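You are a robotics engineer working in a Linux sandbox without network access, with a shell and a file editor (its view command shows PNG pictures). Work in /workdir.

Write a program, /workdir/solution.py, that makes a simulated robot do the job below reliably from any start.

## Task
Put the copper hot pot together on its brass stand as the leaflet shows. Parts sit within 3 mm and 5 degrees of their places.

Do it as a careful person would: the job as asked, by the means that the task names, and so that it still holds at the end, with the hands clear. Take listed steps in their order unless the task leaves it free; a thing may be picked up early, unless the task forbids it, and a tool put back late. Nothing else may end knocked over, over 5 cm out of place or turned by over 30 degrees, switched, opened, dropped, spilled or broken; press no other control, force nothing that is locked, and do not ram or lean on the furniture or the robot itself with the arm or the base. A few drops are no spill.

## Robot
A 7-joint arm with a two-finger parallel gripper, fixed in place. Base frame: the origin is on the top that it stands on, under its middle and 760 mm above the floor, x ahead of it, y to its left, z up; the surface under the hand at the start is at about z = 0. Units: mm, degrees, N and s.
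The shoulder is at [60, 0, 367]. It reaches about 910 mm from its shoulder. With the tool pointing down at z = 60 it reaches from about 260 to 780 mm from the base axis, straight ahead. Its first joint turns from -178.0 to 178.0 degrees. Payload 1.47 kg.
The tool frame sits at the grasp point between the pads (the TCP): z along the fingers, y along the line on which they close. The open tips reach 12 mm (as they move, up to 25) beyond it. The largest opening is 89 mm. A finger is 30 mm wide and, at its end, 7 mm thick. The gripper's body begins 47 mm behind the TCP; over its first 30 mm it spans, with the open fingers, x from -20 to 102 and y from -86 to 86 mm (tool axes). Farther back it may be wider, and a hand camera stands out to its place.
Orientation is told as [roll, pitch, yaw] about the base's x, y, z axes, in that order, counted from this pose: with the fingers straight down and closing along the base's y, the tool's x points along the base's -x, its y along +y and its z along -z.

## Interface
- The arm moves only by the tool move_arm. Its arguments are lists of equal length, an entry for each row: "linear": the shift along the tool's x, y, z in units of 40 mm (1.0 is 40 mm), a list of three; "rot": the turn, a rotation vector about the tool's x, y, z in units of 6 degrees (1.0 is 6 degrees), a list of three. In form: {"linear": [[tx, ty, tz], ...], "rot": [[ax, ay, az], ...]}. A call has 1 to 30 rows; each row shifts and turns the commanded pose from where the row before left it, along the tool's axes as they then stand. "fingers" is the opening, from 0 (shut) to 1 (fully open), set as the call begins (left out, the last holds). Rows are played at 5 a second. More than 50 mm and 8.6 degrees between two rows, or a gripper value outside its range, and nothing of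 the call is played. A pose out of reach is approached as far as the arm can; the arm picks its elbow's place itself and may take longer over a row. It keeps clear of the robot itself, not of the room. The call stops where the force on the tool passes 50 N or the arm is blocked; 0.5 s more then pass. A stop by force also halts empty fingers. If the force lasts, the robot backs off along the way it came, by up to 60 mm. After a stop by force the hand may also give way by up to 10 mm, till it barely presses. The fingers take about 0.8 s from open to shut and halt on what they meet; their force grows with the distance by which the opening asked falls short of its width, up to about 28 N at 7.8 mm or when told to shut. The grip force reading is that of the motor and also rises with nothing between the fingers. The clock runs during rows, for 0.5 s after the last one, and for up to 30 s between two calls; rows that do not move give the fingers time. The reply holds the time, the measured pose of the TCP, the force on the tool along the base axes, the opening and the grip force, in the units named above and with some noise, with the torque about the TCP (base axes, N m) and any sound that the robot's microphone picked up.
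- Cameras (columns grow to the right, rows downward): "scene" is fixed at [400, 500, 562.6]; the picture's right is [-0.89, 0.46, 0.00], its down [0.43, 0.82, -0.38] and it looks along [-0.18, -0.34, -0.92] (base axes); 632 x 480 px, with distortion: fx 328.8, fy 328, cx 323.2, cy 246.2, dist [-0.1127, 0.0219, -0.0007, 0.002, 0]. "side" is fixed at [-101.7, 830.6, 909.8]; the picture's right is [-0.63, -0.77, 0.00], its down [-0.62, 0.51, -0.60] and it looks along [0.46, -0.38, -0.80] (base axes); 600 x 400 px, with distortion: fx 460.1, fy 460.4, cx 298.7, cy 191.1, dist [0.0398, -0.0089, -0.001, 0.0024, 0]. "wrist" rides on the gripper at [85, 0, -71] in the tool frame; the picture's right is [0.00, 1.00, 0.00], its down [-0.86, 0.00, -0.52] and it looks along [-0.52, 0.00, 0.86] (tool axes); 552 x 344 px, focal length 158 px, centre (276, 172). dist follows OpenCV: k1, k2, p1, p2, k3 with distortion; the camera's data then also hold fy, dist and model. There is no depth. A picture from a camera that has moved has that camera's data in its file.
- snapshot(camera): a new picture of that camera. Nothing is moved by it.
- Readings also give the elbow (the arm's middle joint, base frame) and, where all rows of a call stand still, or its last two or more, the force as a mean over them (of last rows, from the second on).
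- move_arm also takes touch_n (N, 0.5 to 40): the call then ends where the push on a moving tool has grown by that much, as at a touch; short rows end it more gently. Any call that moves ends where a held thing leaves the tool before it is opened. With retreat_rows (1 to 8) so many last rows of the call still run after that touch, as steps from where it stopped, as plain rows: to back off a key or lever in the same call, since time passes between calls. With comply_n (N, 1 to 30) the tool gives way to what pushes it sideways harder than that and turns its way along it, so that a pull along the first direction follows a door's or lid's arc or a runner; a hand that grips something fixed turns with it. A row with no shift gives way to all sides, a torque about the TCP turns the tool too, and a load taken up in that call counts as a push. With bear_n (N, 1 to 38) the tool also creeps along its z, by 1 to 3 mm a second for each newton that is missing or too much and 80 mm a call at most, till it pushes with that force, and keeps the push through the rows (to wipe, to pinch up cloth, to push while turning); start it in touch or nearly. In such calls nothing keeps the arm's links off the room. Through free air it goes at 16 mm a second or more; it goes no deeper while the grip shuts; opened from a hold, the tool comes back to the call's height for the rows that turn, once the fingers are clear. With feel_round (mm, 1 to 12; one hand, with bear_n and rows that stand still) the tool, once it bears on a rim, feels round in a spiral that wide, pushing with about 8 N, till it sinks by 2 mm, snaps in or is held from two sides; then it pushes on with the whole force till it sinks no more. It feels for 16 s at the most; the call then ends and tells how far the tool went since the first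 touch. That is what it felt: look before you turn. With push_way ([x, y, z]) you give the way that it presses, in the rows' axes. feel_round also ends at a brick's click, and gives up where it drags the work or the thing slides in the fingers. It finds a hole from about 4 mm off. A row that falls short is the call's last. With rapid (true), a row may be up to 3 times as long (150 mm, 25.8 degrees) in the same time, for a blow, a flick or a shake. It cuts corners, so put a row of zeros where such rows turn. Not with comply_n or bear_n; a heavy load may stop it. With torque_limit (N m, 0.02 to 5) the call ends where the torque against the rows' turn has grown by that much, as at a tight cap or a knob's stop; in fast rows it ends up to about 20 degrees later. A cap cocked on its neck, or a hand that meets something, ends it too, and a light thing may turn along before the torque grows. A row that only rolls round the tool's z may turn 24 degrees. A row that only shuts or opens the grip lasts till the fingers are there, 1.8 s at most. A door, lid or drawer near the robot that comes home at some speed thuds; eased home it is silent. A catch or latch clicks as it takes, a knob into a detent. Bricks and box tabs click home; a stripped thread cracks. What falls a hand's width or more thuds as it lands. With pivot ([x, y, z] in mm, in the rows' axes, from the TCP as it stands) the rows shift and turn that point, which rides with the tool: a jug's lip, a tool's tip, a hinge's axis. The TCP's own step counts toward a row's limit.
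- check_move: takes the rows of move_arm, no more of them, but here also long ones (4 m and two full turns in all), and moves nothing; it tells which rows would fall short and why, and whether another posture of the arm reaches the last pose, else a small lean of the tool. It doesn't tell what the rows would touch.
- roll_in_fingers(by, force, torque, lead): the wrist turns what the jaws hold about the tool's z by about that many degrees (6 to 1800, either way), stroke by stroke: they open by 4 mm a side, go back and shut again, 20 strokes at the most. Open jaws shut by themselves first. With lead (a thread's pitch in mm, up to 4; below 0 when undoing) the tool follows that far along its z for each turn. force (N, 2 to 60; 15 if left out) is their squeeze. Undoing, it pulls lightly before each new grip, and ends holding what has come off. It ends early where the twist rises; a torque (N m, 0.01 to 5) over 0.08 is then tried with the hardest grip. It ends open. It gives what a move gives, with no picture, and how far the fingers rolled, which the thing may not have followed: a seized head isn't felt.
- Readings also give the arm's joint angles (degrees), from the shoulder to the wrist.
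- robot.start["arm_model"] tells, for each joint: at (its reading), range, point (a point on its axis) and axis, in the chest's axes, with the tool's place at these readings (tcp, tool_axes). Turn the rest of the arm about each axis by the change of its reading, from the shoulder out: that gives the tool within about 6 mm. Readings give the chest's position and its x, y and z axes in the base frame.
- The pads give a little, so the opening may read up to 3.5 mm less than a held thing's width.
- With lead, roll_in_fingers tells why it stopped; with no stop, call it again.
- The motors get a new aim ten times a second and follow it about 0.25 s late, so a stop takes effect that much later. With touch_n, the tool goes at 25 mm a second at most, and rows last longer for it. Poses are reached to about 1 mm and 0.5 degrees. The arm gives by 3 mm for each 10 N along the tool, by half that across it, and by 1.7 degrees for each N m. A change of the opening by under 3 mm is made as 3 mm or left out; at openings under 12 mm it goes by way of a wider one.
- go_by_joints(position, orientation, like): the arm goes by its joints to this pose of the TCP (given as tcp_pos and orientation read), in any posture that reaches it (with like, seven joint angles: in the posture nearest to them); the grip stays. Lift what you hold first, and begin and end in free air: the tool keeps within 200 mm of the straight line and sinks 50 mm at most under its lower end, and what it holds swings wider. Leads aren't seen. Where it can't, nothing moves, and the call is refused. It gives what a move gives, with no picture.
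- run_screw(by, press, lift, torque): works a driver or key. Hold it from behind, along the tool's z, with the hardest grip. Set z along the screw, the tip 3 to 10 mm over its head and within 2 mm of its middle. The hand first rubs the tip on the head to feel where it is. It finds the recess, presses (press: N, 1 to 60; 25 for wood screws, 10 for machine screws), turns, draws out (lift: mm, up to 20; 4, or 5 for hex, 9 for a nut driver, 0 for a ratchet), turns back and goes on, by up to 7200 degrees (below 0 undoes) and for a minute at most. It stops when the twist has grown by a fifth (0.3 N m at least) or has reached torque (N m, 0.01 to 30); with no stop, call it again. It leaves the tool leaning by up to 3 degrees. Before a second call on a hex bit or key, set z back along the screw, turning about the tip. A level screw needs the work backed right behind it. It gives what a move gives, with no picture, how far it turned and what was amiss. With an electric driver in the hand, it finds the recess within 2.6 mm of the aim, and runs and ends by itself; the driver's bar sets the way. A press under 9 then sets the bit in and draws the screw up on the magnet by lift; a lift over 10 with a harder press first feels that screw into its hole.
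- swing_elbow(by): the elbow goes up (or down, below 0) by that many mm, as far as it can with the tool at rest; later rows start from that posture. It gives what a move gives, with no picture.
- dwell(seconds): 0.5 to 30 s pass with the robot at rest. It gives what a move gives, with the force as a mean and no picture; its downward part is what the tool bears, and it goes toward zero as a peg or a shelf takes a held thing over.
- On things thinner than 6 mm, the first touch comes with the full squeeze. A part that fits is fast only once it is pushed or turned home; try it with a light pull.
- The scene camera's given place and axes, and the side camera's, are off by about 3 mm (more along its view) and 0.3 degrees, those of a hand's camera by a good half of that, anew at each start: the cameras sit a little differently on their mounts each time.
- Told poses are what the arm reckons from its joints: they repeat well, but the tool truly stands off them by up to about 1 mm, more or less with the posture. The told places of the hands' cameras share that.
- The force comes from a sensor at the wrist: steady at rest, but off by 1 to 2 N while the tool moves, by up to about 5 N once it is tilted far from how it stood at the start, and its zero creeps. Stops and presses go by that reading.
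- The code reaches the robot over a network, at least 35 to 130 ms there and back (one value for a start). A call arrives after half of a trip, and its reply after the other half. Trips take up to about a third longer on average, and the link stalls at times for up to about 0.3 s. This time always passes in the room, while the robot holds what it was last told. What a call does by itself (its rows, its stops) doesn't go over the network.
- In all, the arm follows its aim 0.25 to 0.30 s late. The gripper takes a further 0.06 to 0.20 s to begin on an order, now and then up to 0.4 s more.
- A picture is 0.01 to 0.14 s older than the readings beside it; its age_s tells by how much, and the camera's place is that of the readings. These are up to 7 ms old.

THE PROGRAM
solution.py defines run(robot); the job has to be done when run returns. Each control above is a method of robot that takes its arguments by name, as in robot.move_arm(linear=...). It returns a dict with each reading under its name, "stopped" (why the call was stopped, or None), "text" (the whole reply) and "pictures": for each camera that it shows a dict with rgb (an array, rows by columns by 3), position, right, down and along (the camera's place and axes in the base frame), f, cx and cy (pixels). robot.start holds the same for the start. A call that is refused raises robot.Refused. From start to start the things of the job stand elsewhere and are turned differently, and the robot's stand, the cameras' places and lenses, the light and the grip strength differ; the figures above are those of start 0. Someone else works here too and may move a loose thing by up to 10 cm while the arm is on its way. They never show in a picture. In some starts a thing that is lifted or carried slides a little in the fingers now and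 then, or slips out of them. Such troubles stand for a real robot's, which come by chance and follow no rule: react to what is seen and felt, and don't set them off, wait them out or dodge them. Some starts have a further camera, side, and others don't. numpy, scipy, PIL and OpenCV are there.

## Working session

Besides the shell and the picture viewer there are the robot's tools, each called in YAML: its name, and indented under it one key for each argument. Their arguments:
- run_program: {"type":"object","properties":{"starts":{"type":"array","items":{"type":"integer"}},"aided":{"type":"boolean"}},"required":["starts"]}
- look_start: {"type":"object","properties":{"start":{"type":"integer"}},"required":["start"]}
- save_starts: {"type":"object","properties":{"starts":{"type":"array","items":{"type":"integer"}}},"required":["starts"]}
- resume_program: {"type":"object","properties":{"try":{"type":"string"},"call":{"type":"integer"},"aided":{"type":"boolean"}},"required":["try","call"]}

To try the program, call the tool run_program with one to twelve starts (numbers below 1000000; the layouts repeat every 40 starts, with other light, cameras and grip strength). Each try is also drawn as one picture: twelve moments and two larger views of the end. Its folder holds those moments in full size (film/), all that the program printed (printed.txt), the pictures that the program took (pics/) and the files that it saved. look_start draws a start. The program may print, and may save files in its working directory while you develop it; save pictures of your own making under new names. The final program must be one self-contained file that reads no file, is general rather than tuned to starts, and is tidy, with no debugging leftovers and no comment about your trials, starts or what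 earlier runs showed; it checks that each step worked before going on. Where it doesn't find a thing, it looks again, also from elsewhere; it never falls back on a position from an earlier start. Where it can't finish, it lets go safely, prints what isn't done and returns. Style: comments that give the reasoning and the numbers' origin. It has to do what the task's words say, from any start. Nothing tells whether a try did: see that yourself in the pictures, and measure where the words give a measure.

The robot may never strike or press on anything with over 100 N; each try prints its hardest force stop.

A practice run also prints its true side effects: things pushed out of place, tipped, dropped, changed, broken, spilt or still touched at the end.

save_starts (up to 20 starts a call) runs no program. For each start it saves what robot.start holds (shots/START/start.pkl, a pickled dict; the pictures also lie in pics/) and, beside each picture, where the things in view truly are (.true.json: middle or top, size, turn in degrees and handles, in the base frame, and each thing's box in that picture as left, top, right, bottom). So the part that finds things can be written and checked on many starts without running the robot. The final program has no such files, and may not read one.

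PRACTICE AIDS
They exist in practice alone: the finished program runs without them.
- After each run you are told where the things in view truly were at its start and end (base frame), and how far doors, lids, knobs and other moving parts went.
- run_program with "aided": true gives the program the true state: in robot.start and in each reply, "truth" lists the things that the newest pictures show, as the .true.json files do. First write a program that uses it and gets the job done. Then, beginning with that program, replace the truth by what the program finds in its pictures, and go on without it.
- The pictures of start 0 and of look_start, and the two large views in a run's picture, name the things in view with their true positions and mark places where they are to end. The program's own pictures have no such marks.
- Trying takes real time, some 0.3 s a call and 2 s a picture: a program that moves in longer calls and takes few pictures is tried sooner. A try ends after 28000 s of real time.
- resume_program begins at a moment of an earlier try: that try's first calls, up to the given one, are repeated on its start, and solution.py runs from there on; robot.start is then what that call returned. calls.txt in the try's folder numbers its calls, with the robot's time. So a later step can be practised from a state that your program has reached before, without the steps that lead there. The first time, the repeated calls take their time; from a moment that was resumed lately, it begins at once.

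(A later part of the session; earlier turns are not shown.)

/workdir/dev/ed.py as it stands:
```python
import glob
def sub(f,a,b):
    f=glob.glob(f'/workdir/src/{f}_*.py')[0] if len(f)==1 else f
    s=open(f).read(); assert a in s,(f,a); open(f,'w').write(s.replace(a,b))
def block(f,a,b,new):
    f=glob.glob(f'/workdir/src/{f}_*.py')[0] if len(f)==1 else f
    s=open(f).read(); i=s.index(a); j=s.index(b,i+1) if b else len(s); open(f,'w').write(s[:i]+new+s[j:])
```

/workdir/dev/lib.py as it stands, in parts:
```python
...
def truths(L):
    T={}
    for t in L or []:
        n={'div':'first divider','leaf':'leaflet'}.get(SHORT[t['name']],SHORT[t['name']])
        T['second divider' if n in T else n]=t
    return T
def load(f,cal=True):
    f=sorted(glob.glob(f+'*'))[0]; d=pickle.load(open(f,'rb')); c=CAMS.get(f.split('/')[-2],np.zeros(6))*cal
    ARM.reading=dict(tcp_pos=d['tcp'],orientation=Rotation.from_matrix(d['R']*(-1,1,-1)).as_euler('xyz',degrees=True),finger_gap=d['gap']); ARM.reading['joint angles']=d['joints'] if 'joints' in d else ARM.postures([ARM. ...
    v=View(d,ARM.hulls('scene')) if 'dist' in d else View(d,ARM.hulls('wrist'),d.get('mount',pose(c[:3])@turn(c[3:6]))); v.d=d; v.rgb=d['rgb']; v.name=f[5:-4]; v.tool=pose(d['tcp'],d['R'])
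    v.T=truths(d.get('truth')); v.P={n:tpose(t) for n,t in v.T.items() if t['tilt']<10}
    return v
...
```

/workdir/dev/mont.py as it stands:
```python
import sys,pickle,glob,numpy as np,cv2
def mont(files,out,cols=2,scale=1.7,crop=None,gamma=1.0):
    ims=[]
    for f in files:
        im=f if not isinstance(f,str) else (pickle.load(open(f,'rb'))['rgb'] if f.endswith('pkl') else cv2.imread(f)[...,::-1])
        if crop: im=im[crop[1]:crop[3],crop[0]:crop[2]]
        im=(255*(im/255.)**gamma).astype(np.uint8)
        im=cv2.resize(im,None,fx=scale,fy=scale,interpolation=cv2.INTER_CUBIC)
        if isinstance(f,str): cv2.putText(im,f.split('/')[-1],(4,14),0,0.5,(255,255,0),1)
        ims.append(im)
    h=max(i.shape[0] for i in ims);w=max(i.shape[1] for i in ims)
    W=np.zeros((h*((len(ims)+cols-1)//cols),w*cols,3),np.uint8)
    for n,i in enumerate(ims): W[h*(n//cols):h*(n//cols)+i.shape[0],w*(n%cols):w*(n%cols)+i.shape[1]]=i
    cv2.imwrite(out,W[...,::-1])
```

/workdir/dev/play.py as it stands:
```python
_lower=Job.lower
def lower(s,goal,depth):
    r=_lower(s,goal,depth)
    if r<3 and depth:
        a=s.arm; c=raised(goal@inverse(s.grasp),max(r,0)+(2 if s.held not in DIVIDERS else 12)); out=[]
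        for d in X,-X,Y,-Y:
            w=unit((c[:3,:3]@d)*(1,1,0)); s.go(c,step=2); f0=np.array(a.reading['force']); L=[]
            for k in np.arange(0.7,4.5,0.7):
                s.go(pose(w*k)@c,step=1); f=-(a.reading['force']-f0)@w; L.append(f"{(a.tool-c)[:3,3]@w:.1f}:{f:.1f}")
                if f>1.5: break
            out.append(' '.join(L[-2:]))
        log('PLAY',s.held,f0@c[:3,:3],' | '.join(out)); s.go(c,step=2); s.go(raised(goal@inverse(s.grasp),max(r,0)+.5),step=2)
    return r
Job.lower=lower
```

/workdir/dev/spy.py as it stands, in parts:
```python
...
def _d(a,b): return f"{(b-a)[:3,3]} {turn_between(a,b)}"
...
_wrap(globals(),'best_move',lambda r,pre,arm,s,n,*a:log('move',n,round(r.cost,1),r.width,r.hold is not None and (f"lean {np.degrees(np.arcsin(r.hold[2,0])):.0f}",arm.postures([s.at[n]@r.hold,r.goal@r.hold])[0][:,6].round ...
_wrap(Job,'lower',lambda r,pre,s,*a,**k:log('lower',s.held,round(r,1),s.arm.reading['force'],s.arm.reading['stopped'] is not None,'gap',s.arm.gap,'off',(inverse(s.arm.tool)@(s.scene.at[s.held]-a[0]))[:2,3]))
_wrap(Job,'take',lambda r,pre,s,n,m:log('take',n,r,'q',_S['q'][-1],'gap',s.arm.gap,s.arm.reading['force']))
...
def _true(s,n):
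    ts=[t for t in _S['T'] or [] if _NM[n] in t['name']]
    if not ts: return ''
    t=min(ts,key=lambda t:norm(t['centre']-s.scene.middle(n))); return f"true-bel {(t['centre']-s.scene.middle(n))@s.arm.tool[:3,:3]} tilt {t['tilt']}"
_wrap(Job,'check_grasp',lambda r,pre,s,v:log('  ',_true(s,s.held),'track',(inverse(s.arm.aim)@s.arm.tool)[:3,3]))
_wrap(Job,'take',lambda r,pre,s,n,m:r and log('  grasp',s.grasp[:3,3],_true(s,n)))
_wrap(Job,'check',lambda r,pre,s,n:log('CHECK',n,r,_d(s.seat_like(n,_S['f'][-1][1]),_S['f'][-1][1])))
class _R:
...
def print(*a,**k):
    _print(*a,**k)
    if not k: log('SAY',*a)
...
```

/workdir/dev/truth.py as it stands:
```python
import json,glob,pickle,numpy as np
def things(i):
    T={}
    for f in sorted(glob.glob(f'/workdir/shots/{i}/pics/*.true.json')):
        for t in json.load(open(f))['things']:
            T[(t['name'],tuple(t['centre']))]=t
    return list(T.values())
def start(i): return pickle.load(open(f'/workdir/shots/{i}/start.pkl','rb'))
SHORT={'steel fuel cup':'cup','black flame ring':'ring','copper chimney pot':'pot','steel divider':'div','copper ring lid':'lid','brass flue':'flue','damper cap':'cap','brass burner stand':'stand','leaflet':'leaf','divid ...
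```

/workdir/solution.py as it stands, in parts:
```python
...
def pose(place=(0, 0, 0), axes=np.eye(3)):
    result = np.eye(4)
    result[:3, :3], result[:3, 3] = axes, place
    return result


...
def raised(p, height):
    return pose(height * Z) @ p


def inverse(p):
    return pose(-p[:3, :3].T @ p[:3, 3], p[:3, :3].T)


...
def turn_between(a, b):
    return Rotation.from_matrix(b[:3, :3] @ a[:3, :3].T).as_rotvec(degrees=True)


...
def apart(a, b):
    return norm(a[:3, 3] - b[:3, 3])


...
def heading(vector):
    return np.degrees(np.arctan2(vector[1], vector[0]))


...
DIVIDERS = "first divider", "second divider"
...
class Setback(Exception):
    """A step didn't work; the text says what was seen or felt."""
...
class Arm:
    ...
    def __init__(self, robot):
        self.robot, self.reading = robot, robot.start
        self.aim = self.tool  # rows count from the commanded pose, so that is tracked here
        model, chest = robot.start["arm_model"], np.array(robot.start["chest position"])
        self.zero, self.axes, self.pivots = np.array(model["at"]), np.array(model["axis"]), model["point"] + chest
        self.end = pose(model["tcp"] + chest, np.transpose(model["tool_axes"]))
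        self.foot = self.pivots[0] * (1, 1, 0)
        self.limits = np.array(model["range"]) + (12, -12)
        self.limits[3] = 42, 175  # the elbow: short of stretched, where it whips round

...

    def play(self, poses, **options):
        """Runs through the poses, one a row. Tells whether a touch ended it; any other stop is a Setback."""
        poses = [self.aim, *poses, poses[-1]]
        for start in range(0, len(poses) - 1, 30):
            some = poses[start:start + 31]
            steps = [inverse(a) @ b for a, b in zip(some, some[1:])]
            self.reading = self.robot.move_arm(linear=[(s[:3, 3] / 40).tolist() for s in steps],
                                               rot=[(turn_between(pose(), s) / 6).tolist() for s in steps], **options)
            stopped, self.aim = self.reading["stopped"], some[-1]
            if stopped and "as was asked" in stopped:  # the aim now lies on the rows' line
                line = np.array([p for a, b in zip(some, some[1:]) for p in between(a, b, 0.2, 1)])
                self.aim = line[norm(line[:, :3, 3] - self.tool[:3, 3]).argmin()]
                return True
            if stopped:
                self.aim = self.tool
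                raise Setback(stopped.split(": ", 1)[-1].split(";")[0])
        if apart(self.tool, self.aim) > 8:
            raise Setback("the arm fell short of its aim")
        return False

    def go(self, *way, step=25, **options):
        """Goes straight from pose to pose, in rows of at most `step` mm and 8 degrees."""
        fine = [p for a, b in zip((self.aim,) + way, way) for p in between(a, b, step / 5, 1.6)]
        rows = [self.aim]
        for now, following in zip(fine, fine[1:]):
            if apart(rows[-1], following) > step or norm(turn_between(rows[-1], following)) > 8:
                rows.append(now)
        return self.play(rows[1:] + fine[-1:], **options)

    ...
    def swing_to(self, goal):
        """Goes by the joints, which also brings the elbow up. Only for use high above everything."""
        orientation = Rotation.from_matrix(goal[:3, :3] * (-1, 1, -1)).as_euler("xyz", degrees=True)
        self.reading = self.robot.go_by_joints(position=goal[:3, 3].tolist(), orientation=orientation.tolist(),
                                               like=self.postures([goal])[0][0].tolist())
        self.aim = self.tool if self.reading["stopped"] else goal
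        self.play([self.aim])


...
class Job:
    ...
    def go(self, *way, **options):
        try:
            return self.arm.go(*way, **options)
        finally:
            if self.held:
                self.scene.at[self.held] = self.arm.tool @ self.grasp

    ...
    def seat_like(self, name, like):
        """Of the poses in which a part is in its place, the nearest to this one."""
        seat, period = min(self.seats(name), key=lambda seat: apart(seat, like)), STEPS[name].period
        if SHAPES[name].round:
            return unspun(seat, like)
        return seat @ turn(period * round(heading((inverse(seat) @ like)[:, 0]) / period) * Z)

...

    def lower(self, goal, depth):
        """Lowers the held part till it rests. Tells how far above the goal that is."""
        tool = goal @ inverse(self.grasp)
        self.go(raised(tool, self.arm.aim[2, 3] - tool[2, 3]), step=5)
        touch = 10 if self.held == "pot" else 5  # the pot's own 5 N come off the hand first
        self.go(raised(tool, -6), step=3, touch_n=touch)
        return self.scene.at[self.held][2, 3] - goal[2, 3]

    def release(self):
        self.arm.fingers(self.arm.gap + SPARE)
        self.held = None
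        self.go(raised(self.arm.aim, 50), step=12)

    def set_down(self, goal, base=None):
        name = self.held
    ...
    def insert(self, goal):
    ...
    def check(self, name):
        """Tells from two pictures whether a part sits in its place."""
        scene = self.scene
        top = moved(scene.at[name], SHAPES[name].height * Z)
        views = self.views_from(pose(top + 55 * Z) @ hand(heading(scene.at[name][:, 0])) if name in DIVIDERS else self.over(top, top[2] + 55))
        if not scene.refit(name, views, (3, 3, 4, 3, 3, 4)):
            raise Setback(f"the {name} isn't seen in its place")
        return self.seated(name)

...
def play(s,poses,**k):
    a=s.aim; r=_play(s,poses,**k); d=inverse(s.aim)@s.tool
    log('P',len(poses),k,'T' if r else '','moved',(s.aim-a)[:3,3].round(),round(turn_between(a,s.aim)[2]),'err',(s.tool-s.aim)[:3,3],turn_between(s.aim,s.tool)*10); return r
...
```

```bash
cd /workdir && grep -h -E " P |lower|STOP" runs/017*/log.txt | tr -s ' ' | cut -d' ' -f4- | cut -c1-130 | sed "s/{'fingers': 0\.\?[0-9]*}/F/; s/{}//; s/\. / /g" | head -75
```

```text
P 2  moved [ 0 0 27.] 0 err [-0.2 0 0 ] [0 0 0.]
P 1  moved [0 0 0.] 0 err [ 0.1 -0 0 ] [-0.1 -1.4 -0.7]
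P 1  moved [0 0 0.] 0 err [ 0.1 -0.1 -0.6] [0.2 1 0 ]
P 1  moved [0 0 0.] 0 err [-0.6 0.3 0.2] [-0.5 0.9 -1 ]
P 1  moved [0 0 0.] 0 err [-0.1 -0.5 -0.3] [-0.3 -0.9 -1.3]
P 1  moved [0 0 0.] 0 err [ 0.2 -0.5 -0.1] [ 1.1 -0.9 -0.5]
P 5  moved [ 0 0 -160.] 0 err [-0.6 -0.5 0.1] [ 1 0.1 -0.5]
P 14  moved [ 0 0 -110.] 85 err [ 0.2 0.1 -0.1] [-1 -1 -0.5]
P 24  moved [0 0 0.] -170 err [-0 -0.1 -0.4] [-0.8 -1.2 -1.5]
P 11  moved [0 0 0.] 85 err [-0.1 0.1 -0.4] [-0.1 1 1.5]
P 1 F moved [0 0 0.] 0 err [-0.1 0 -0.4] [-0.1 1 0.5]
P 14  moved [ 93 145 -9.] 80 err [ 0.1 -0.5 -0.3] [-1.1 -0.9 -4.1]
P 24  moved [0 0 0.] -170 err [ 0 -0.4 0.2] [ 1.1 -0.9 -0.1]
P 12  moved [ 1 2 -15.] 85 err [ 0.3 -0.5 0 ] [-0 -1 -2.1]
P 11 {'touch_n': 8} moved [ 0 0 -50.] 0 err [ 0.2 -0.2 0.5] [-0 -1 -3.1]
P 1 F moved [0 0 0.] 0 err [ 0.4 -0.1 0.6] [-0 -1 -3.1]
P 12  moved [ -93 -145 63.] 10 err [-0.9 0.1 0.3] [ 1.1 -0.8 -4.3]
P 1  moved [4 1 0.] 0 err [-0.3 0.5 -0.1] [-1.7 -1.9 -4.1]
P 20 {'touch_n': 5} T moved [ 0 -0 -52.] 0 err [-0.5 0.1 -0.1] [-0.7 -1.7 -4.2]
lower cup 0.2 [-0.3, 0.2, 0.8] True gap 43.3 off [-0.4 -0.1]
P 1 F moved [0 0 0.] 0 err [-0.5 0.1 -0.2] [-0.7 -1.7 -4.2]
P 5  moved [ 0 0 50.] 0 err [-1 -0.2 0 ] [-0.7 -1.7 -4.2]
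P 11  moved [-4 -1 9.] 80 err [-0.8 -0 0 ] [-2 -1 -0.8]
P 24  moved [0 0 0.] -170 err [-0.8 0.6 -0.7] [ 0 0 -2.8]
P 1 F moved [0 0 0.] 0 err [-0.9 0.7 -0.7] [ 0 0 -1.8]
P 26  moved [145 57 -15.] -179 err [-0.2 -0.5 -0.4] [-2.9 -0.5 -2.6]
P 24  moved [0 0 0.] -170 err [-0.7 0 0.1] [ 0.2 2.2 -5.6]
P 12  moved [ 1 2 -15.] 85 err [-0.7 0.1 0.1] [ 0.3 -1 -3.6]
P 10 {'touch_n': 8} moved [ 0 0 -50.] 0 err [-0.6 -0.1 -1 ] [ 0.3 -1 -4.6]
P 1 F moved [0 0 0.] 0 err [-0.5 0 -0.1] [ 0.3 -1 -4.6]
P 11  moved [-145 -59 74.] -21 err [-0.6 0.8 -0.2] [-0.7 3.1 -3.9]
P 1  moved [0 0 0.] 0 err [-0.7 1 -0.4] [-1.2 -1.9 -3.9]
P 17 {'touch_n': 5} T moved [ 0 0 -44.] 0 err [-0.5 1.6 0 ] [-0.2 -2 -3.9]
lower ring 0.0 [-0.2, 0.0, 0.2] True gap 51.5 off [-0.6 -1.6]
P 1 F moved [0 0 0.] 0 err [-0.5 1.5 0 ] [-0.2 -2 -3.9]
P 5  moved [ 0 0 50.] 0 err [-0.6 1.3 -0.4] [-0.2 -2 -3.9]
P 12  moved [ 0 -0 0.] 95 err [-0.7 0.8 0.2] [-0 -2 -3.7]
P 24  moved [0 0 0.] -170 err [-1.1 0.9 0.1] [-0.2 1 -4.7]
P 1 F moved [0 0 0.] 0 err [-1.1 1.1 0.1] [-0.2 1 -3.7]
P 25  moved [ 230 -167 64.] -178 err [-1.7 -0.4 -0.7] [ 1.4 3.8 -2.9]
P 24  moved [ 0 0 -1.] -164 err [-2 -0.3 -0.4] [ 0.7 0.7 -4.6]
P 12  moved [ 2 2 -4.] 82 err [-2 -0.1 0.7] [-1.6 -1.4 -5.2]
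P 16 {'touch_n': 8} moved [ 0 0 -79.] 0 err [-2.5 -0.3 -0.2] [-0.7 -1.2 -4.9]
P 1 F moved [0 0 0.] 0 err [-2.6 0.1 -0.3] [-0.7 -1.2 -4.9]
P 17  moved [-239 165 85.] -5 err [-1.2 1.4 0.2] [ 3.3 3.6 -2.8]
P 1  moved [0 0 0.] 0 err [-1.1 1.4 0.6] [ 3.3 3.6 -2.8]
P 14 {'touch_n': 10} T moved [ 0 0 -35.] 0 err [-0.5 0.8 -0.1] [ 0.2 -1 -3.8]
lower pot 0.5 [-0.4, -1.2, -1.8] True gap 45.6 off [-0.1 -0.8]
P 1 F moved [0 0 0.] 0 err [-0.5 0.8 -0.2] [ 0.2 -1 -3.8]
P 5  moved [ 0 0 50.] 0 err [-1.1 1 -0.5] [ 0.2 -1 -3.8]
P 12  moved [ 7 0 32.] 80 err [-1.1 0.7 -0.2] [ 1 1 -4.8]
P 24  moved [0 0 0.] -170 err [-0.7 0.8 -0.3] [ 1.5 -2.8 -6.8]
P 1 F moved [0 0 0.] 0 err [-0.6 0.8 -0.3] [ 1.5 -2.8 -6.8]
P 18  moved [ 24 194 -99.] 120 err [ 1.1 0.4 -0.4] [ 0.8 0.6 -4.8]
P 24  moved [0 0 0.] -170 err [ 0.7 0.2 -0.7] [ 1.4 0.1 -7.8]
P 11  moved [ 0 2 -15.] 79 err [ 1.1 0.4 -0.6] [ 0 -0 -6.9]
P 10 {'touch_n': 8} moved [ 0 0 -50.] 0 err [1.8 1.2 0.1] [ 0 -0 -6.9]
P 1 F moved [0 0 0.] 0 err [1.6 1.2 0 ] [ 0 -0 -6.9]
P 18  moved [ 9 -233 184.] -1 err [-2.1 0.8 -0.1] [ 0.2 1.4 -4.8]
P 1  moved [0 0 0.] 0 err [-1.9 1 -0.1] [ 0.2 1.4 -4.8]
P 45 {'touch_n': 5} T moved [ 0 0 -100.] 0 err [-1.5 0.4 0 ] [-1.4 0.2 -1.8]
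lower first divider 27.9 [1.1, -1.0, -1.2] True gap 2.7 off [-1.1 1 ]
P 5  moved [ 0 0 100.] 0 err [-2.2 0.5 0.8] [-1.4 0.2 -6.8]
P 1  moved [0 0 0.] 0 err [-2.2 0.5 0.9] [-1.4 0.2 -6.8]
P 45 {'touch_n': 5} T moved [ 0 0 -99.] 0 err [-1.5 0.3 -0.1] [-2.2 -0.5 -5.8]
lower first divider 28.6 [0.9, -1.0, -1.3] True gap 3.1 off [-0.9 1.1]
P 5  moved [ 0 0 99.] 0 err [-2.6 1 0.3] [-1.4 0.2 -6.8]
P 1  moved [ 1 -1 0.] 0 err [-2.3 1 -0.1] [-1.4 0.2 -6.8]
P 45 {'touch_n': 5} T moved [ 0 0 -123.] 0 err [-1.7 0.5 0.1] [-0.8 -0.6 -5.8]
lower first divider 5.2 [-0.1, 0.0, 0.7] True gap 3.1 off [-1.4 1.1]
P 6  moved [ -1 1 123.] 0 err [-1.9 0.8 -0 ] [-0.8 -0.6 -6.8]
P 1  moved [-1 1 0.] 0 err [-2.1 0.8 -0.4] [-1.4 0.2 -6.8]
P 45 {'touch_n': 5} T moved [ 0 0 -123.] 0 err [-0.7 -1.5 0.1] [-1.6 -1.2 -6.8]
lower first divider 5.2 [2.7, -2.6, 0.1] True gap 2.7 off [0.9 1.5]
P 6  moved [ 1 -1 123.] 0 err [-1.9 0.9 -0 ] [-1.4 0.2 -6.8]
```

```bash
cd /workdir && grep -h -A3 -E "has slid" runs/01[67]*/log.txt | grep -v base | tr -s ' ' | cut -d' ' -f1,4- | cut -c1-170; python3 - <<'E'
import sys; sys.path.insert(0,'dev')
from ed import *
block('e','    def play(self','    def go(self','''    def play(self, poses, **options):
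        """Runs through the poses, one a row. Tells whether a touch ended it; any other stop is a Setback."""
        poses = [*poses, poses[-1]]  # a row at rest lets the arm settle
        for start in range(0, len(poses), 30):
            some = [self.tool] + poses[start:start + 30]  # from the measured pose, so that no error adds up
            steps = [inverse(a) @ b for a, b in zip(some, some[1:])]
            self.reading = self.robot.move_arm(linear=[(s[:3, 3] / 40).tolist() for s in steps],
                                               rot=[(turn_between(pose(), s) / 6).tolist() for s in steps], **options)
            stopped = self.reading["stopped"]
            if stopped and "as was asked" in stopped:
                return True
            if stopped or apart(self.tool, some[-1]) > 10:
                raise Setback((stopped or "the arm fell short").split(": ", 1)[-1].split(";")[0])
        return False

''')
sub('e',"        self.aim = self.tool  # rows count from the commanded pose, so that is tracked here\n","")
sub('e','''        self.aim = self.tool if self.reading["stopped"] else goal
''','')
sub('e','self.aim','self.tool'); sub('g','arm.aim','arm.tool'); sub('h','arm.aim','arm.tool')
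sub('e','step / 5, 1.6)','step / 5, 1.5)'); sub('e','following)) > 8:','following)) > 7.5:'); sub('e','and 8 degrees','and 7.5 degrees')
block('h','    def lower(self','    def release','''    def lower(self, goal, depth):
        """Lowers the held part till it rests. Tells how far above the goal that is."""
        tool = goal @ inverse(self.grasp)
        height = self.arm.tool[2, 3] - tool[2, 3]
        above = raised(tool, min(height, depth + 4))
        if not self.go(raised(tool, height), above, step=4, touch_n=self.touch):
            self.go(above, raised(tool, -5), step=1.5, touch_n=self.touch)
        return self.scene.at[self.held][2, 3] - goal[2, 3]

    @property
    def touch(self):
        return 9 if self.held == "pot" else 4  # the pot's own 5 N come off the hand first

''')
sub('dev/play.py',"s.go(c,step=2); f0","s.go(c,step=2); s.go(c,step=2); f0")
sub('dev/play.py',"s.go(pose(w*k)@c,step=1)","s.go(pose(w*0.6)@a.tool,step=1)")
sub('dev/play.py',"np.arange(0.7,4.5,0.7)","range(8)")
sub('dev/play.py',"L[-2:]","L[-1:]")
sub('dev/spy.py',",'track',(inverse(s.arm.aim)@s.arm.tool)[:3,3]","")
sub('dev/spy.py',"_d(s.seat_like(n,_S['f'][-1][1]),_S['f'][-1][1])))","_d(s.seat_like(n,_S['f'][-1][1]),_S['f'][-1][1]),_true(s,n),round(heading(s.scene.at[n][:,0]),1)))")
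sub('dev/spy.py',"tilt {t['tilt']}","tilt {t['tilt']} yaw {t['yaw']:.0f}")
sub('h','(3, 3, 4, 3, 3, 4)):','(0.5, 0.5, 1, 1, 1, 1) if name in DIVIDERS else (3, 3, 4, 3, 3, 4)):')
E
echo "TRIES=3" >> dev/play.py; cat src/*.py dev/spy.py dev/play.py > solution.py
```

```text
[034 SAY The first divider has slid by 5 mm in the fingers.
[034 grasp first divider [0.34, 0.4, 0.43] [-0.1 -0. -0. ] [ 0. -0. 0.] [-2.8 -0.1 -3.7] [ 0. -1. 0.] [ 4.3 -0.1 -12.6] [ 0. -5.7 0. ]
[034 true-bel [ 1.6 -1.9 2.9] tilt 0 track [-1. 0.7 0.1]
--
[030 SAY The pot has slid by 7 mm in the fingers.
[030 grasp pot [0.44, 0.72, 0.7] [ 0.8 -0.1 0.2] [-0. 0.1 1.3] [0.8 0.3 7.3] [-0. 0.3 -0.4] [0.8 0.3 7.3] [-0. 0.3 -1.2]
[030 true-bel [-1.3 0.8 0.2] tilt 0 track [ 0.8 -0.8 -1.4]
--
[048 SAY The second divider has slid by 6 mm in the fingers.
[048 grasp second divider [0.12, 0.35, 0.31] [-0.9 0.6 -0.1] [ 0. 0. -0.] [-3.9 0.6 -4.9] [-0. -0.4 -0. ] [ 13.2 0.8 -18.1] [-0. 13.2 -0. ]
[048 true-bel [ 2.8 -0.5 4.6] tilt 0 track [ 2.2 -0.6 -0.1]
--
[013 SAY The cup has slid by 2 mm in the fingers.
[013 grasp cup [0.75, 0.82, 0.82] [-0.7 -0.2 -0.2] [ 0. 0.2 -0. ] [-0.1 -0.1 1.9] [ 0. 6.2 -0. ] [-0.1 -0.1 2. ] [-0. 6.3 0. ]
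[013 true-bel [ 1.9 -0.6 -2.8] tilt 0 track [-0.9 -0.2 -0.3]
```

run_program:
  starts: [0,3,13]
  aided: true

```text
start 0: the program ran to its end; ended at 663 s after 401 calls; force stops 0; side effects: none; picture: runs/018_start0/film.png
truly, at the start (base frame, mm): steel fuel cup middle [477.0, 539.0, 15.0], turned 91.0 degrees; black flame ring middle [607.0, 538.0, 10.0], turned 108.0 degrees; copper chimney pot middle [578.0, 330.0, 56.0], turned 172.0 degrees; steel divider middle [215.0, 578.0, 27.0], turned -13.0 degrees; steel divider middle [204.0, 532.0, 27.0], turned 167.0 degrees; copper ring lid middle [98.0, 348.0, 19.0], turned 64.0 degrees; brass flue middle [113.0, 535.0, 33.0], turned 174.0 degrees; damper cap middle [298.0, 560.0, 15.0], turned 4.0 degrees; brass burner stand middle [346.0, 404.0, 29.0], turned 175.0 degrees; leaflet middle [481.0, 40.0, 133.0], turned 177.0 degrees; divider rack middle [209.0, 555.0, 9.0], turned 167.0 degrees
truly, at the end (base frame, mm): steel fuel cup middle [347.0, 404.0, 23.0], turned 101.0 degrees; black flame ring middle [346.0, 404.0, 40.0], turned 120.0 degrees; copper chimney pot middle [346.0, 404.0, 106.0], turned 175.0 degrees; steel divider middle [395.0, 400.0, 83.0], turned -5.0 degrees; steel divider middle [296.0, 408.0, 83.0], turned 175.0 degrees; copper ring lid middle [347.0, 404.0, 123.0], turned -5.0 degrees; brass flue middle [347.0, 404.0, 183.0], turned 142.0 degrees; damper cap middle [348.0, 404.0, 223.0], turned -48.0 degrees; brass burner stand middle [346.0, 404.0, 29.0], turned 175.0 degrees; divider rack middle [208.0, 551.0, 9.0], turned 167.0 degrees
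The cup has slid by 2 mm in the fingers.
The rack has moved by 6 mm.
The hot pot is put together.

start 3: the program ran to its end; ended at 636 s after 336 calls; force stops 0; side effects: none; picture: runs/018_start3/film.png
truly, at the start (base frame, mm): steel fuel cup middle [674.0, 105.0, 15.0], turned -19.0 degrees; black flame ring middle [627.0, -57.0, 10.0], turned 65.0 degrees; copper chimney pot middle [692.0, -201.0, 56.0], turned 131.0 degrees; steel divider middle [515.0, 232.0, 27.0], turned -29.0 degrees; steel divider middle [492.0, 190.0, 27.0], turned 151.0 degrees; copper ring lid middle [260.0, 167.0, 19.0], turned -45.0 degrees; brass flue middle [404.0, 288.0, 33.0], turned 118.0 degrees; damper cap middle [617.0, 149.0, 15.0], turned -137.0 degrees; brass burner stand middle [530.0, 41.0, 29.0], turned 130.0 degrees; leaflet middle [372.0, -281.0, 133.0], turned 123.0 degrees; divider rack middle [504.0, 211.0, 9.0], turned 151.0 degrees
truly, at the end (base frame, mm): steel fuel cup middle [530.0, 41.0, 23.0], turned -19.0 degrees; black flame ring middle [530.0, 40.0, 40.0], turned 106.0 degrees; copper chimney pot middle [531.0, 40.0, 106.0], turned -155.0 degrees; steel divider middle [561.0, 1.0, 83.0], turned -52.0 degrees; steel divider middle [489.0, 193.0, 31.0], turned 151.0 degrees; copper ring lid middle [260.0, 167.0, 19.0], turned -45.0 degrees; brass flue middle [404.0, 288.0, 33.0], turned 118.0 degrees; damper cap middle [617.0, 149.0, 15.0], turned -137.0 degrees
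Setback with the pot: the held thing left the tool.
The pot has moved by 60 mm.
The second divider has slid by 3 mm in the fingers.
Setback with the second divider: the second divider doesn't go down into its place.
The second divider has slid by 4 mm in the fingers.
The second divider has slid by 21 mm in the fingers.
The second divider has slid by 5 mm in the fingers.
Setback with the second divider: the second divider doesn't go down into its place.
Setback with the second divider: the second divider is nowhere to be seen.
Stopped: the second divider isn't in its place after 3 tries. Not done: second divider, lid, flue, cap.

start 13: the program ran to its end; ended at 392 s after 211 calls; force stops 0; side effects: none; picture: runs/018_start13/film.png
truly, at the start (base frame, mm): steel fuel cup middle [623.0, 187.0, 15.0], turned -171.0 degrees; black flame ring middle [676.0, 100.0, 10.0], turned -47.0 degrees; copper chimney pot middle [766.0, -123.0, 56.0], turned 135.0 degrees; steel divider middle [554.0, 237.0, 27.0], turned -50.0 degrees; steel divider middle [517.0, 206.0, 27.0], turned 130.0 degrees; copper ring lid middle [239.0, 140.0, 19.0], turned 105.0 degrees; brass flue middle [477.0, 299.0, 33.0], turned 5.0 degrees; damper cap middle [413.0, 208.0, 15.0], turned 112.0 degrees; brass burner stand middle [530.0, 41.0, 29.0], turned 130.0 degrees; divider rack middle [535.0, 222.0, 9.0], turned 130.0 degrees; leaflet middle [366.0, -320.0, 133.0], turned 125.0 degrees
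truly, at the end (base frame, mm): steel fuel cup middle [531.0, 41.0, 23.0], turned -163.0 degrees; black flame ring middle [532.0, 41.0, 40.0], turned -58.0 degrees; copper chimney pot middle [531.0, 41.0, 106.0], turned 130.0 degrees; steel divider middle [554.0, 237.0, 27.0], turned -50.0 degrees; steel divider middle [564.0, 2.0, 83.0], turned -50.0 degrees; copper ring lid middle [239.0, 140.0, 19.0], turned 105.0 degrees; brass flue middle [477.0, 299.0, 33.0], turned 5.0 degrees; damper cap middle [413.0, 208.0, 15.0], turned 112.0 degrees; brass burner stand middle [530.0, 41.0, 29.0], turned 130.0 degrees; divider rack middle [535.0, 222.0, 9.0], turned 130.0 degrees; leaflet middle [366.0, -320.0, 133.0], turned 125.0 degrees
Setback with the first divider: the held thing left the tool.
Setback with the first divider: the hand can't get at the first divider.
Setback with the first divider: the hand can't get at the first divider.
Stopped: the first divider isn't in its place after 3 tries. Not done: first divider, second divider, lid, flue, cap.
```

```bash
cd /workdir && grep -h -E "lower|PLAY|CHECK pot|mount" runs/018*/log.txt | tr -s ' ' | cut -d' ' -f1,4- | cut -c1-130 | sed 's/True gap [0-9.]* //' | head -90
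```

```text
[008 mount [ 0.1 0.2 -0.8] [ 1.9 -1.1 -0.6] stand [346.3 403. -0.1] yaw -1.6 tilt 0.0
[014 lower cup -0.3 [-0.6, 0.1, 0.6] off [-0.2 0. ]
[014 PLAY cup [-2.3 -1.9 0.7] 0.4:1.6 | 3.8:1.5 | 0.6:2.2 | 0.3:2.2
[021 lower ring 3.1 [-0.5, -0.5, 0.2] off [1.9 0.5]
[022 lower ring 3.0 [-0.7, -0.5, 0.4] off [1.3 0.2]
[022 PLAY ring [-2.2 -0.7 -2.2] 1.2:1.8 | 4.1:1.3 | 1.0:1.5 | 1.0:2.3
[029 lower pot -0.2 [-0.1, -0.3, -5.4] off [ 0.8 -0.6]
[029 PLAY pot [-1.9 -0.5 5.1] 2.3:2.2 | 2.2:1.6 | 0.9:1.9 | 1.3:1.5
[031 CHECK pot True [-0.5 -0.1 -0.1] [-0.1 -0. -0.1] true-bel [-0.4 -1.1 -0.2] tilt 0 yaw 175 174.6
[036 lower first divider 0.0 [0.1, -0.8, 0.0] off [ 0.1 -0.3]
[036 PLAY first divider [ 1.2 -0.5 0.7] 1.9:1.8 | -0.3:1.9 | 1.0:1.7 | -0.2:1.8
[043 lower second divider 2.1 [1.4, -0.2, 0.1] off [-0. -0.]
[043 PLAY second divider [-0.8 -0.4 0.9] 0.4:1.6 | -0.1:1.9 | 1.0:2.1 | 0.4:2.3
[050 lower lid 1.7 [0.4, -0.5, -2.1] off [ 0.1 -0.2]
[050 PLAY lid [-0. 0.8 2. ] 1.6:1.8 | 2.9:1.7 | 1.1:1.9 | 3.8:2.1
[057 lower flue 0.4 [-1.1, 0.1, -0.1] off [0.1 0.1]
[057 PLAY flue [-0.7 0.2 1.4] 1.5:2.2 | 0.2:2.1 | 0.8:2.5 | 0.5:2.4
[064 lower cap 0.5 [-0.4, -0.8, 0.1] off [ 0.2 -0.7]
[064 PLAY cap [-0.7 0. 0.7] 4.0:0.6 | 4.4:0.5 | 2.8:1.8 | 5.1:1.1
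[008 mount [ 0.2 1.2 -1.2] [ 3.5 -1.3 -0.8] stand [529.9 40.1 -0.1] yaw 1.0 tilt 0.0
[013 lower cup 0.3 [0.1, 0.0, 0.0] off [-0.5 -0.1]
[013 PLAY cup [0.8 1.2 0.2] 0.9:3.2 | -0.1:2.7 | 0.9:1.6 | 0.7:3.0
[020 lower ring 0.2 [-0.5, 0.2, 0.3] off [-0.2 -0.1]
[020 PLAY ring [ 0. -0.2 0.3] 4.0:1.4 | 2.8:2.5 | 1.5:1.8 | 1.6:1.5
[027 lower pot -0.3 [-0.5, 0.2, -1.6] off [ 0.1 -0.9]
[027 PLAY pot [-1.3 -0. 4.6] 2.8:2.8 | 3.2:1.6 | 1.3:1.5 | 1.3:1.8
[029 CHECK pot True [ 0.7 -0.3 -0.1] [-0.1 -0.2 -0.1] true-bel [-0.9 -0.7 -0.2] tilt 0 yaw 130 129.8
[034 lower first divider 8.8 [-0.1, 0.2, 0.3] off [-0. -0.3]
[035 lower first divider 9.0 [0.0, 0.3, 0.5] off [-0. -0.4]
[036 lower first divider 40.4 [-0.8, 1.4, -0.6] off [-1.4 -0.1]
[037 lower first divider 19.1 [0.5, -0.4, 3.1] off [ 1.9 -1. ]
[008 mount [-0.5 -1.1 0.1] [ 2.8 -1.2 -0.6] stand [531.2 41.3 0.1] yaw 0.7 tilt 0.0
[013 lower cup -0.6 [-0.3, 0.0, 0.7] off [-0.3 0.2]
[013 PLAY cup [ 0.2 -0.3 0.4] 0.8:2.5 | 0.3:1.8 | 1.0:2.6 | 0.3:2.3
[020 lower ring -0.4 [-0.1, -0.3, 0.8] off [0.4 0.3]
[020 PLAY ring [0.1 0.6 0.3] 3.3:2.1 | 1.3:1.8 | 2.0:1.7 | 3.3:2.2
[036 lower pot 0.1 [-0.3, 0.1, -5.0] off [-0.1 0.1]
[036 PLAY pot [ 0.1 -2.8 4. ] 1.0:1.5 | 0.1:2.7 | 0.3:1.6 | -0.1:1.8
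[038 CHECK pot True [-0.6 -0. -0.1] [-0. -0. -1.2] true-bel [0.2 0.6 0. ] tilt 0 yaw -155 -51.2
[043 lower first divider -0.5 [-0.2, -0.4, 0.3] off [ 0.4 -0.2]
[043 PLAY first divider [0.3 0.5 0.5] 1.4:1.8 | 1.5:1.6 | 4.9:0.4 | 5.4:-0.3
[050 lower second divider 3.6 [-0.1, -0.4, 1.0] off [0.9 0.3]
[051 lower second divider 3.5 [0.1, -0.4, 0.0] off [0.4 0.2]
[052 lower second divider 3.2 [1.0, -1.4, 0.7] off [-0.1 -0. ]
[053 lower second divider 3.4 [0.0, 0.4, 0.2] off [ 0.4 -0.3]
[054 lower second divider 3.5 [0.3, -0.6, 0.2] off [0.6 0.4]
[055 lower second divider 3.1 [-0.1, -0.4, 0.6] off [0.2 0.3]
[055 lower second divider 3.9 [-0.2, -0.3, 0.3] off [-0.5 0.3]
[062 lower second divider 8.5 [0.7, -0.3, 0.3] off [0.5 0.1]
[063 lower second divider 15.6 [0.3, -0.6, 0.4] off [0.9 0.3]
[064 lower second divider 124.6 [-0.2, 0.2, 0.7] off [18.2 -0.4]
[065 lower second divider 129.1 [-1.2, 1.9, 0.1] off [18.3 1.7]
[066 lower second divider 115.3 [-0.8, 1.4, -0.3] off [18.1 -0.3]
[067 lower second divider 127.5 [-0.8, 1.0, -0.2] off [17.8 -0.8]
[067 lower second divider 54.0 [0.5, -0.5, 0.6] off [7.5 1.2]
```

```bash
cd /workdir && grep -E "pot|STOP" runs/018_start3/log.txt | tr -s ' ' | cut -c1-150 | sed -n 2,13p; cat > dev/tr.py <<'E'
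# truth changes over a run: tr.py run name
from lib import *
last=None
for f in sorted(glob.glob(f'runs/{sys.argv[1]}/v_*.pkl')):
    t=truths(pickle.load(open(f,'rb'))['truth']).get(sys.argv[2])
    if t and (t['centre'],t['yaw'],t['tilt'])!=last: last=(t['centre'],t['yaw'],t['tilt']); print(f.split('/')[-1],*last)
E
python3 dev/tr.py 018_start3 pot; python3 dev/tr.py 018_start0 rack; grep -E "divider" runs/018_start0/log.txt | grep -E "take|refit" | cut -c1-150;  grep -E "^\[0(35|42).*  grasp" runs/018_start0/log.txt
```

```text
[022 t200 c115] move pot 0.0 45.6 ('lean 0', [-14.0, 10.0], '[531.2 41.3 50.1] yaw 130.1 tilt 0.0')
[024 t212 c120] refit pot True 0.81 [2.1 0.2 0.1] [0. 0. 0.2]
[026 t222 c125] take pot True q 0.72 gap 44.4 [0.4, -0.1, -0.1]
[026 t222 c126] STOP stopped in row 12: the held thing left the tool; the commanded pose is now the measured one [590.4, -46.7, 167.8] [-0.4, -0.7, 0.
[026 t226 c126] SAY Setback with the pot: the held thing left the tool.
[028 t238 c132] search pot 0.67 [619.6 -90.1 -0. ] yaw -145.7 tilt 0.0
[028 t238 c132] move pot 0.2 45.6 ('lean 0', [47.0, -35.0], '[531.2 41.3 50.1] yaw -49.9 tilt 0.0')
[031 t252 c138] search pot 0.64 [668.1 -54.3 -0. ] yaw -128.0 tilt 0.0
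[031 t252 c138] SAY The pot has moved by 60 mm.
[031 t252 c138] take pot False q 0.7 gap 62.0 [-0.4, -0.5, 0.1]
[031 t252 c138] move pot 0.1 45.6 ('lean 0', [33.0, -35.0], '[531.2 41.3 50.1] yaw -49.9 tilt 0.0')
[033 t264 c143] refit pot True 0.61 [ 0.1 -0.2 -0.1] [ 0. 0. -0.3]
v_000_sweep.pkl [692.0, -201.0, 56.0] 131.0 0
v_027_find.pkl [619.0, -90.0, 56.0] 129.0 0
v_029_take.pkl [667.0, -54.0, 56.0] 129.0 0
v_036_insert.pkl [530.0, 40.0, 141.0] -155.0 0
v_037_check.pkl [530.0, 41.0, 106.0] -155.0 0
v_065_insert.pkl [531.0, 40.0, 106.0] -155.0 0
v_000_sweep.pkl [209.0, 555.0, 9.0] 167.0 0
v_035_take.pkl [209.0, 554.0, 9.0] 167.0 0
v_036_insert.pkl [209.0, 553.0, 9.0] 167.0 0
v_042_take.pkl [208.0, 551.0, 9.0] 167.0 0
[033 t293 c171] refit first divider True 0.64 [ 0.3  0.8 -0.6] [ 0.   0.  -0.3]
[035 t301 c176] take first divider True q 0.76 gap 2.8 [-0.2, -0.5, -0.2]
[038 t354 c207] refit first divider True 0.49 [-0.1 -0.4 -0.6] [ 0.  -0.3  0. ]
[040 t363 c212] refit second divider True 0.56 [-0.1 -2.   1.6] [ 0.   0.  -0.3]
[042 t371 c217] take second divider True q 0.43 gap 2.8 [0.5, -0.9, 0.0]
[045 t426 c247] refit second divider True 0.45 [-0.1 -0.4 -0.6] [ 0.1 -0.5  0.3]
[035 t301 c176]   grasp [ 0.4  0.5 45.7] true-bel [-0.7 -0.2 -1.1] tilt 0 yaw -13
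[042 t371 c217]   grasp [-0.2 -1.  46.8] true-bel [1.6 0.9 1.1] tilt 0 yaw 167
```

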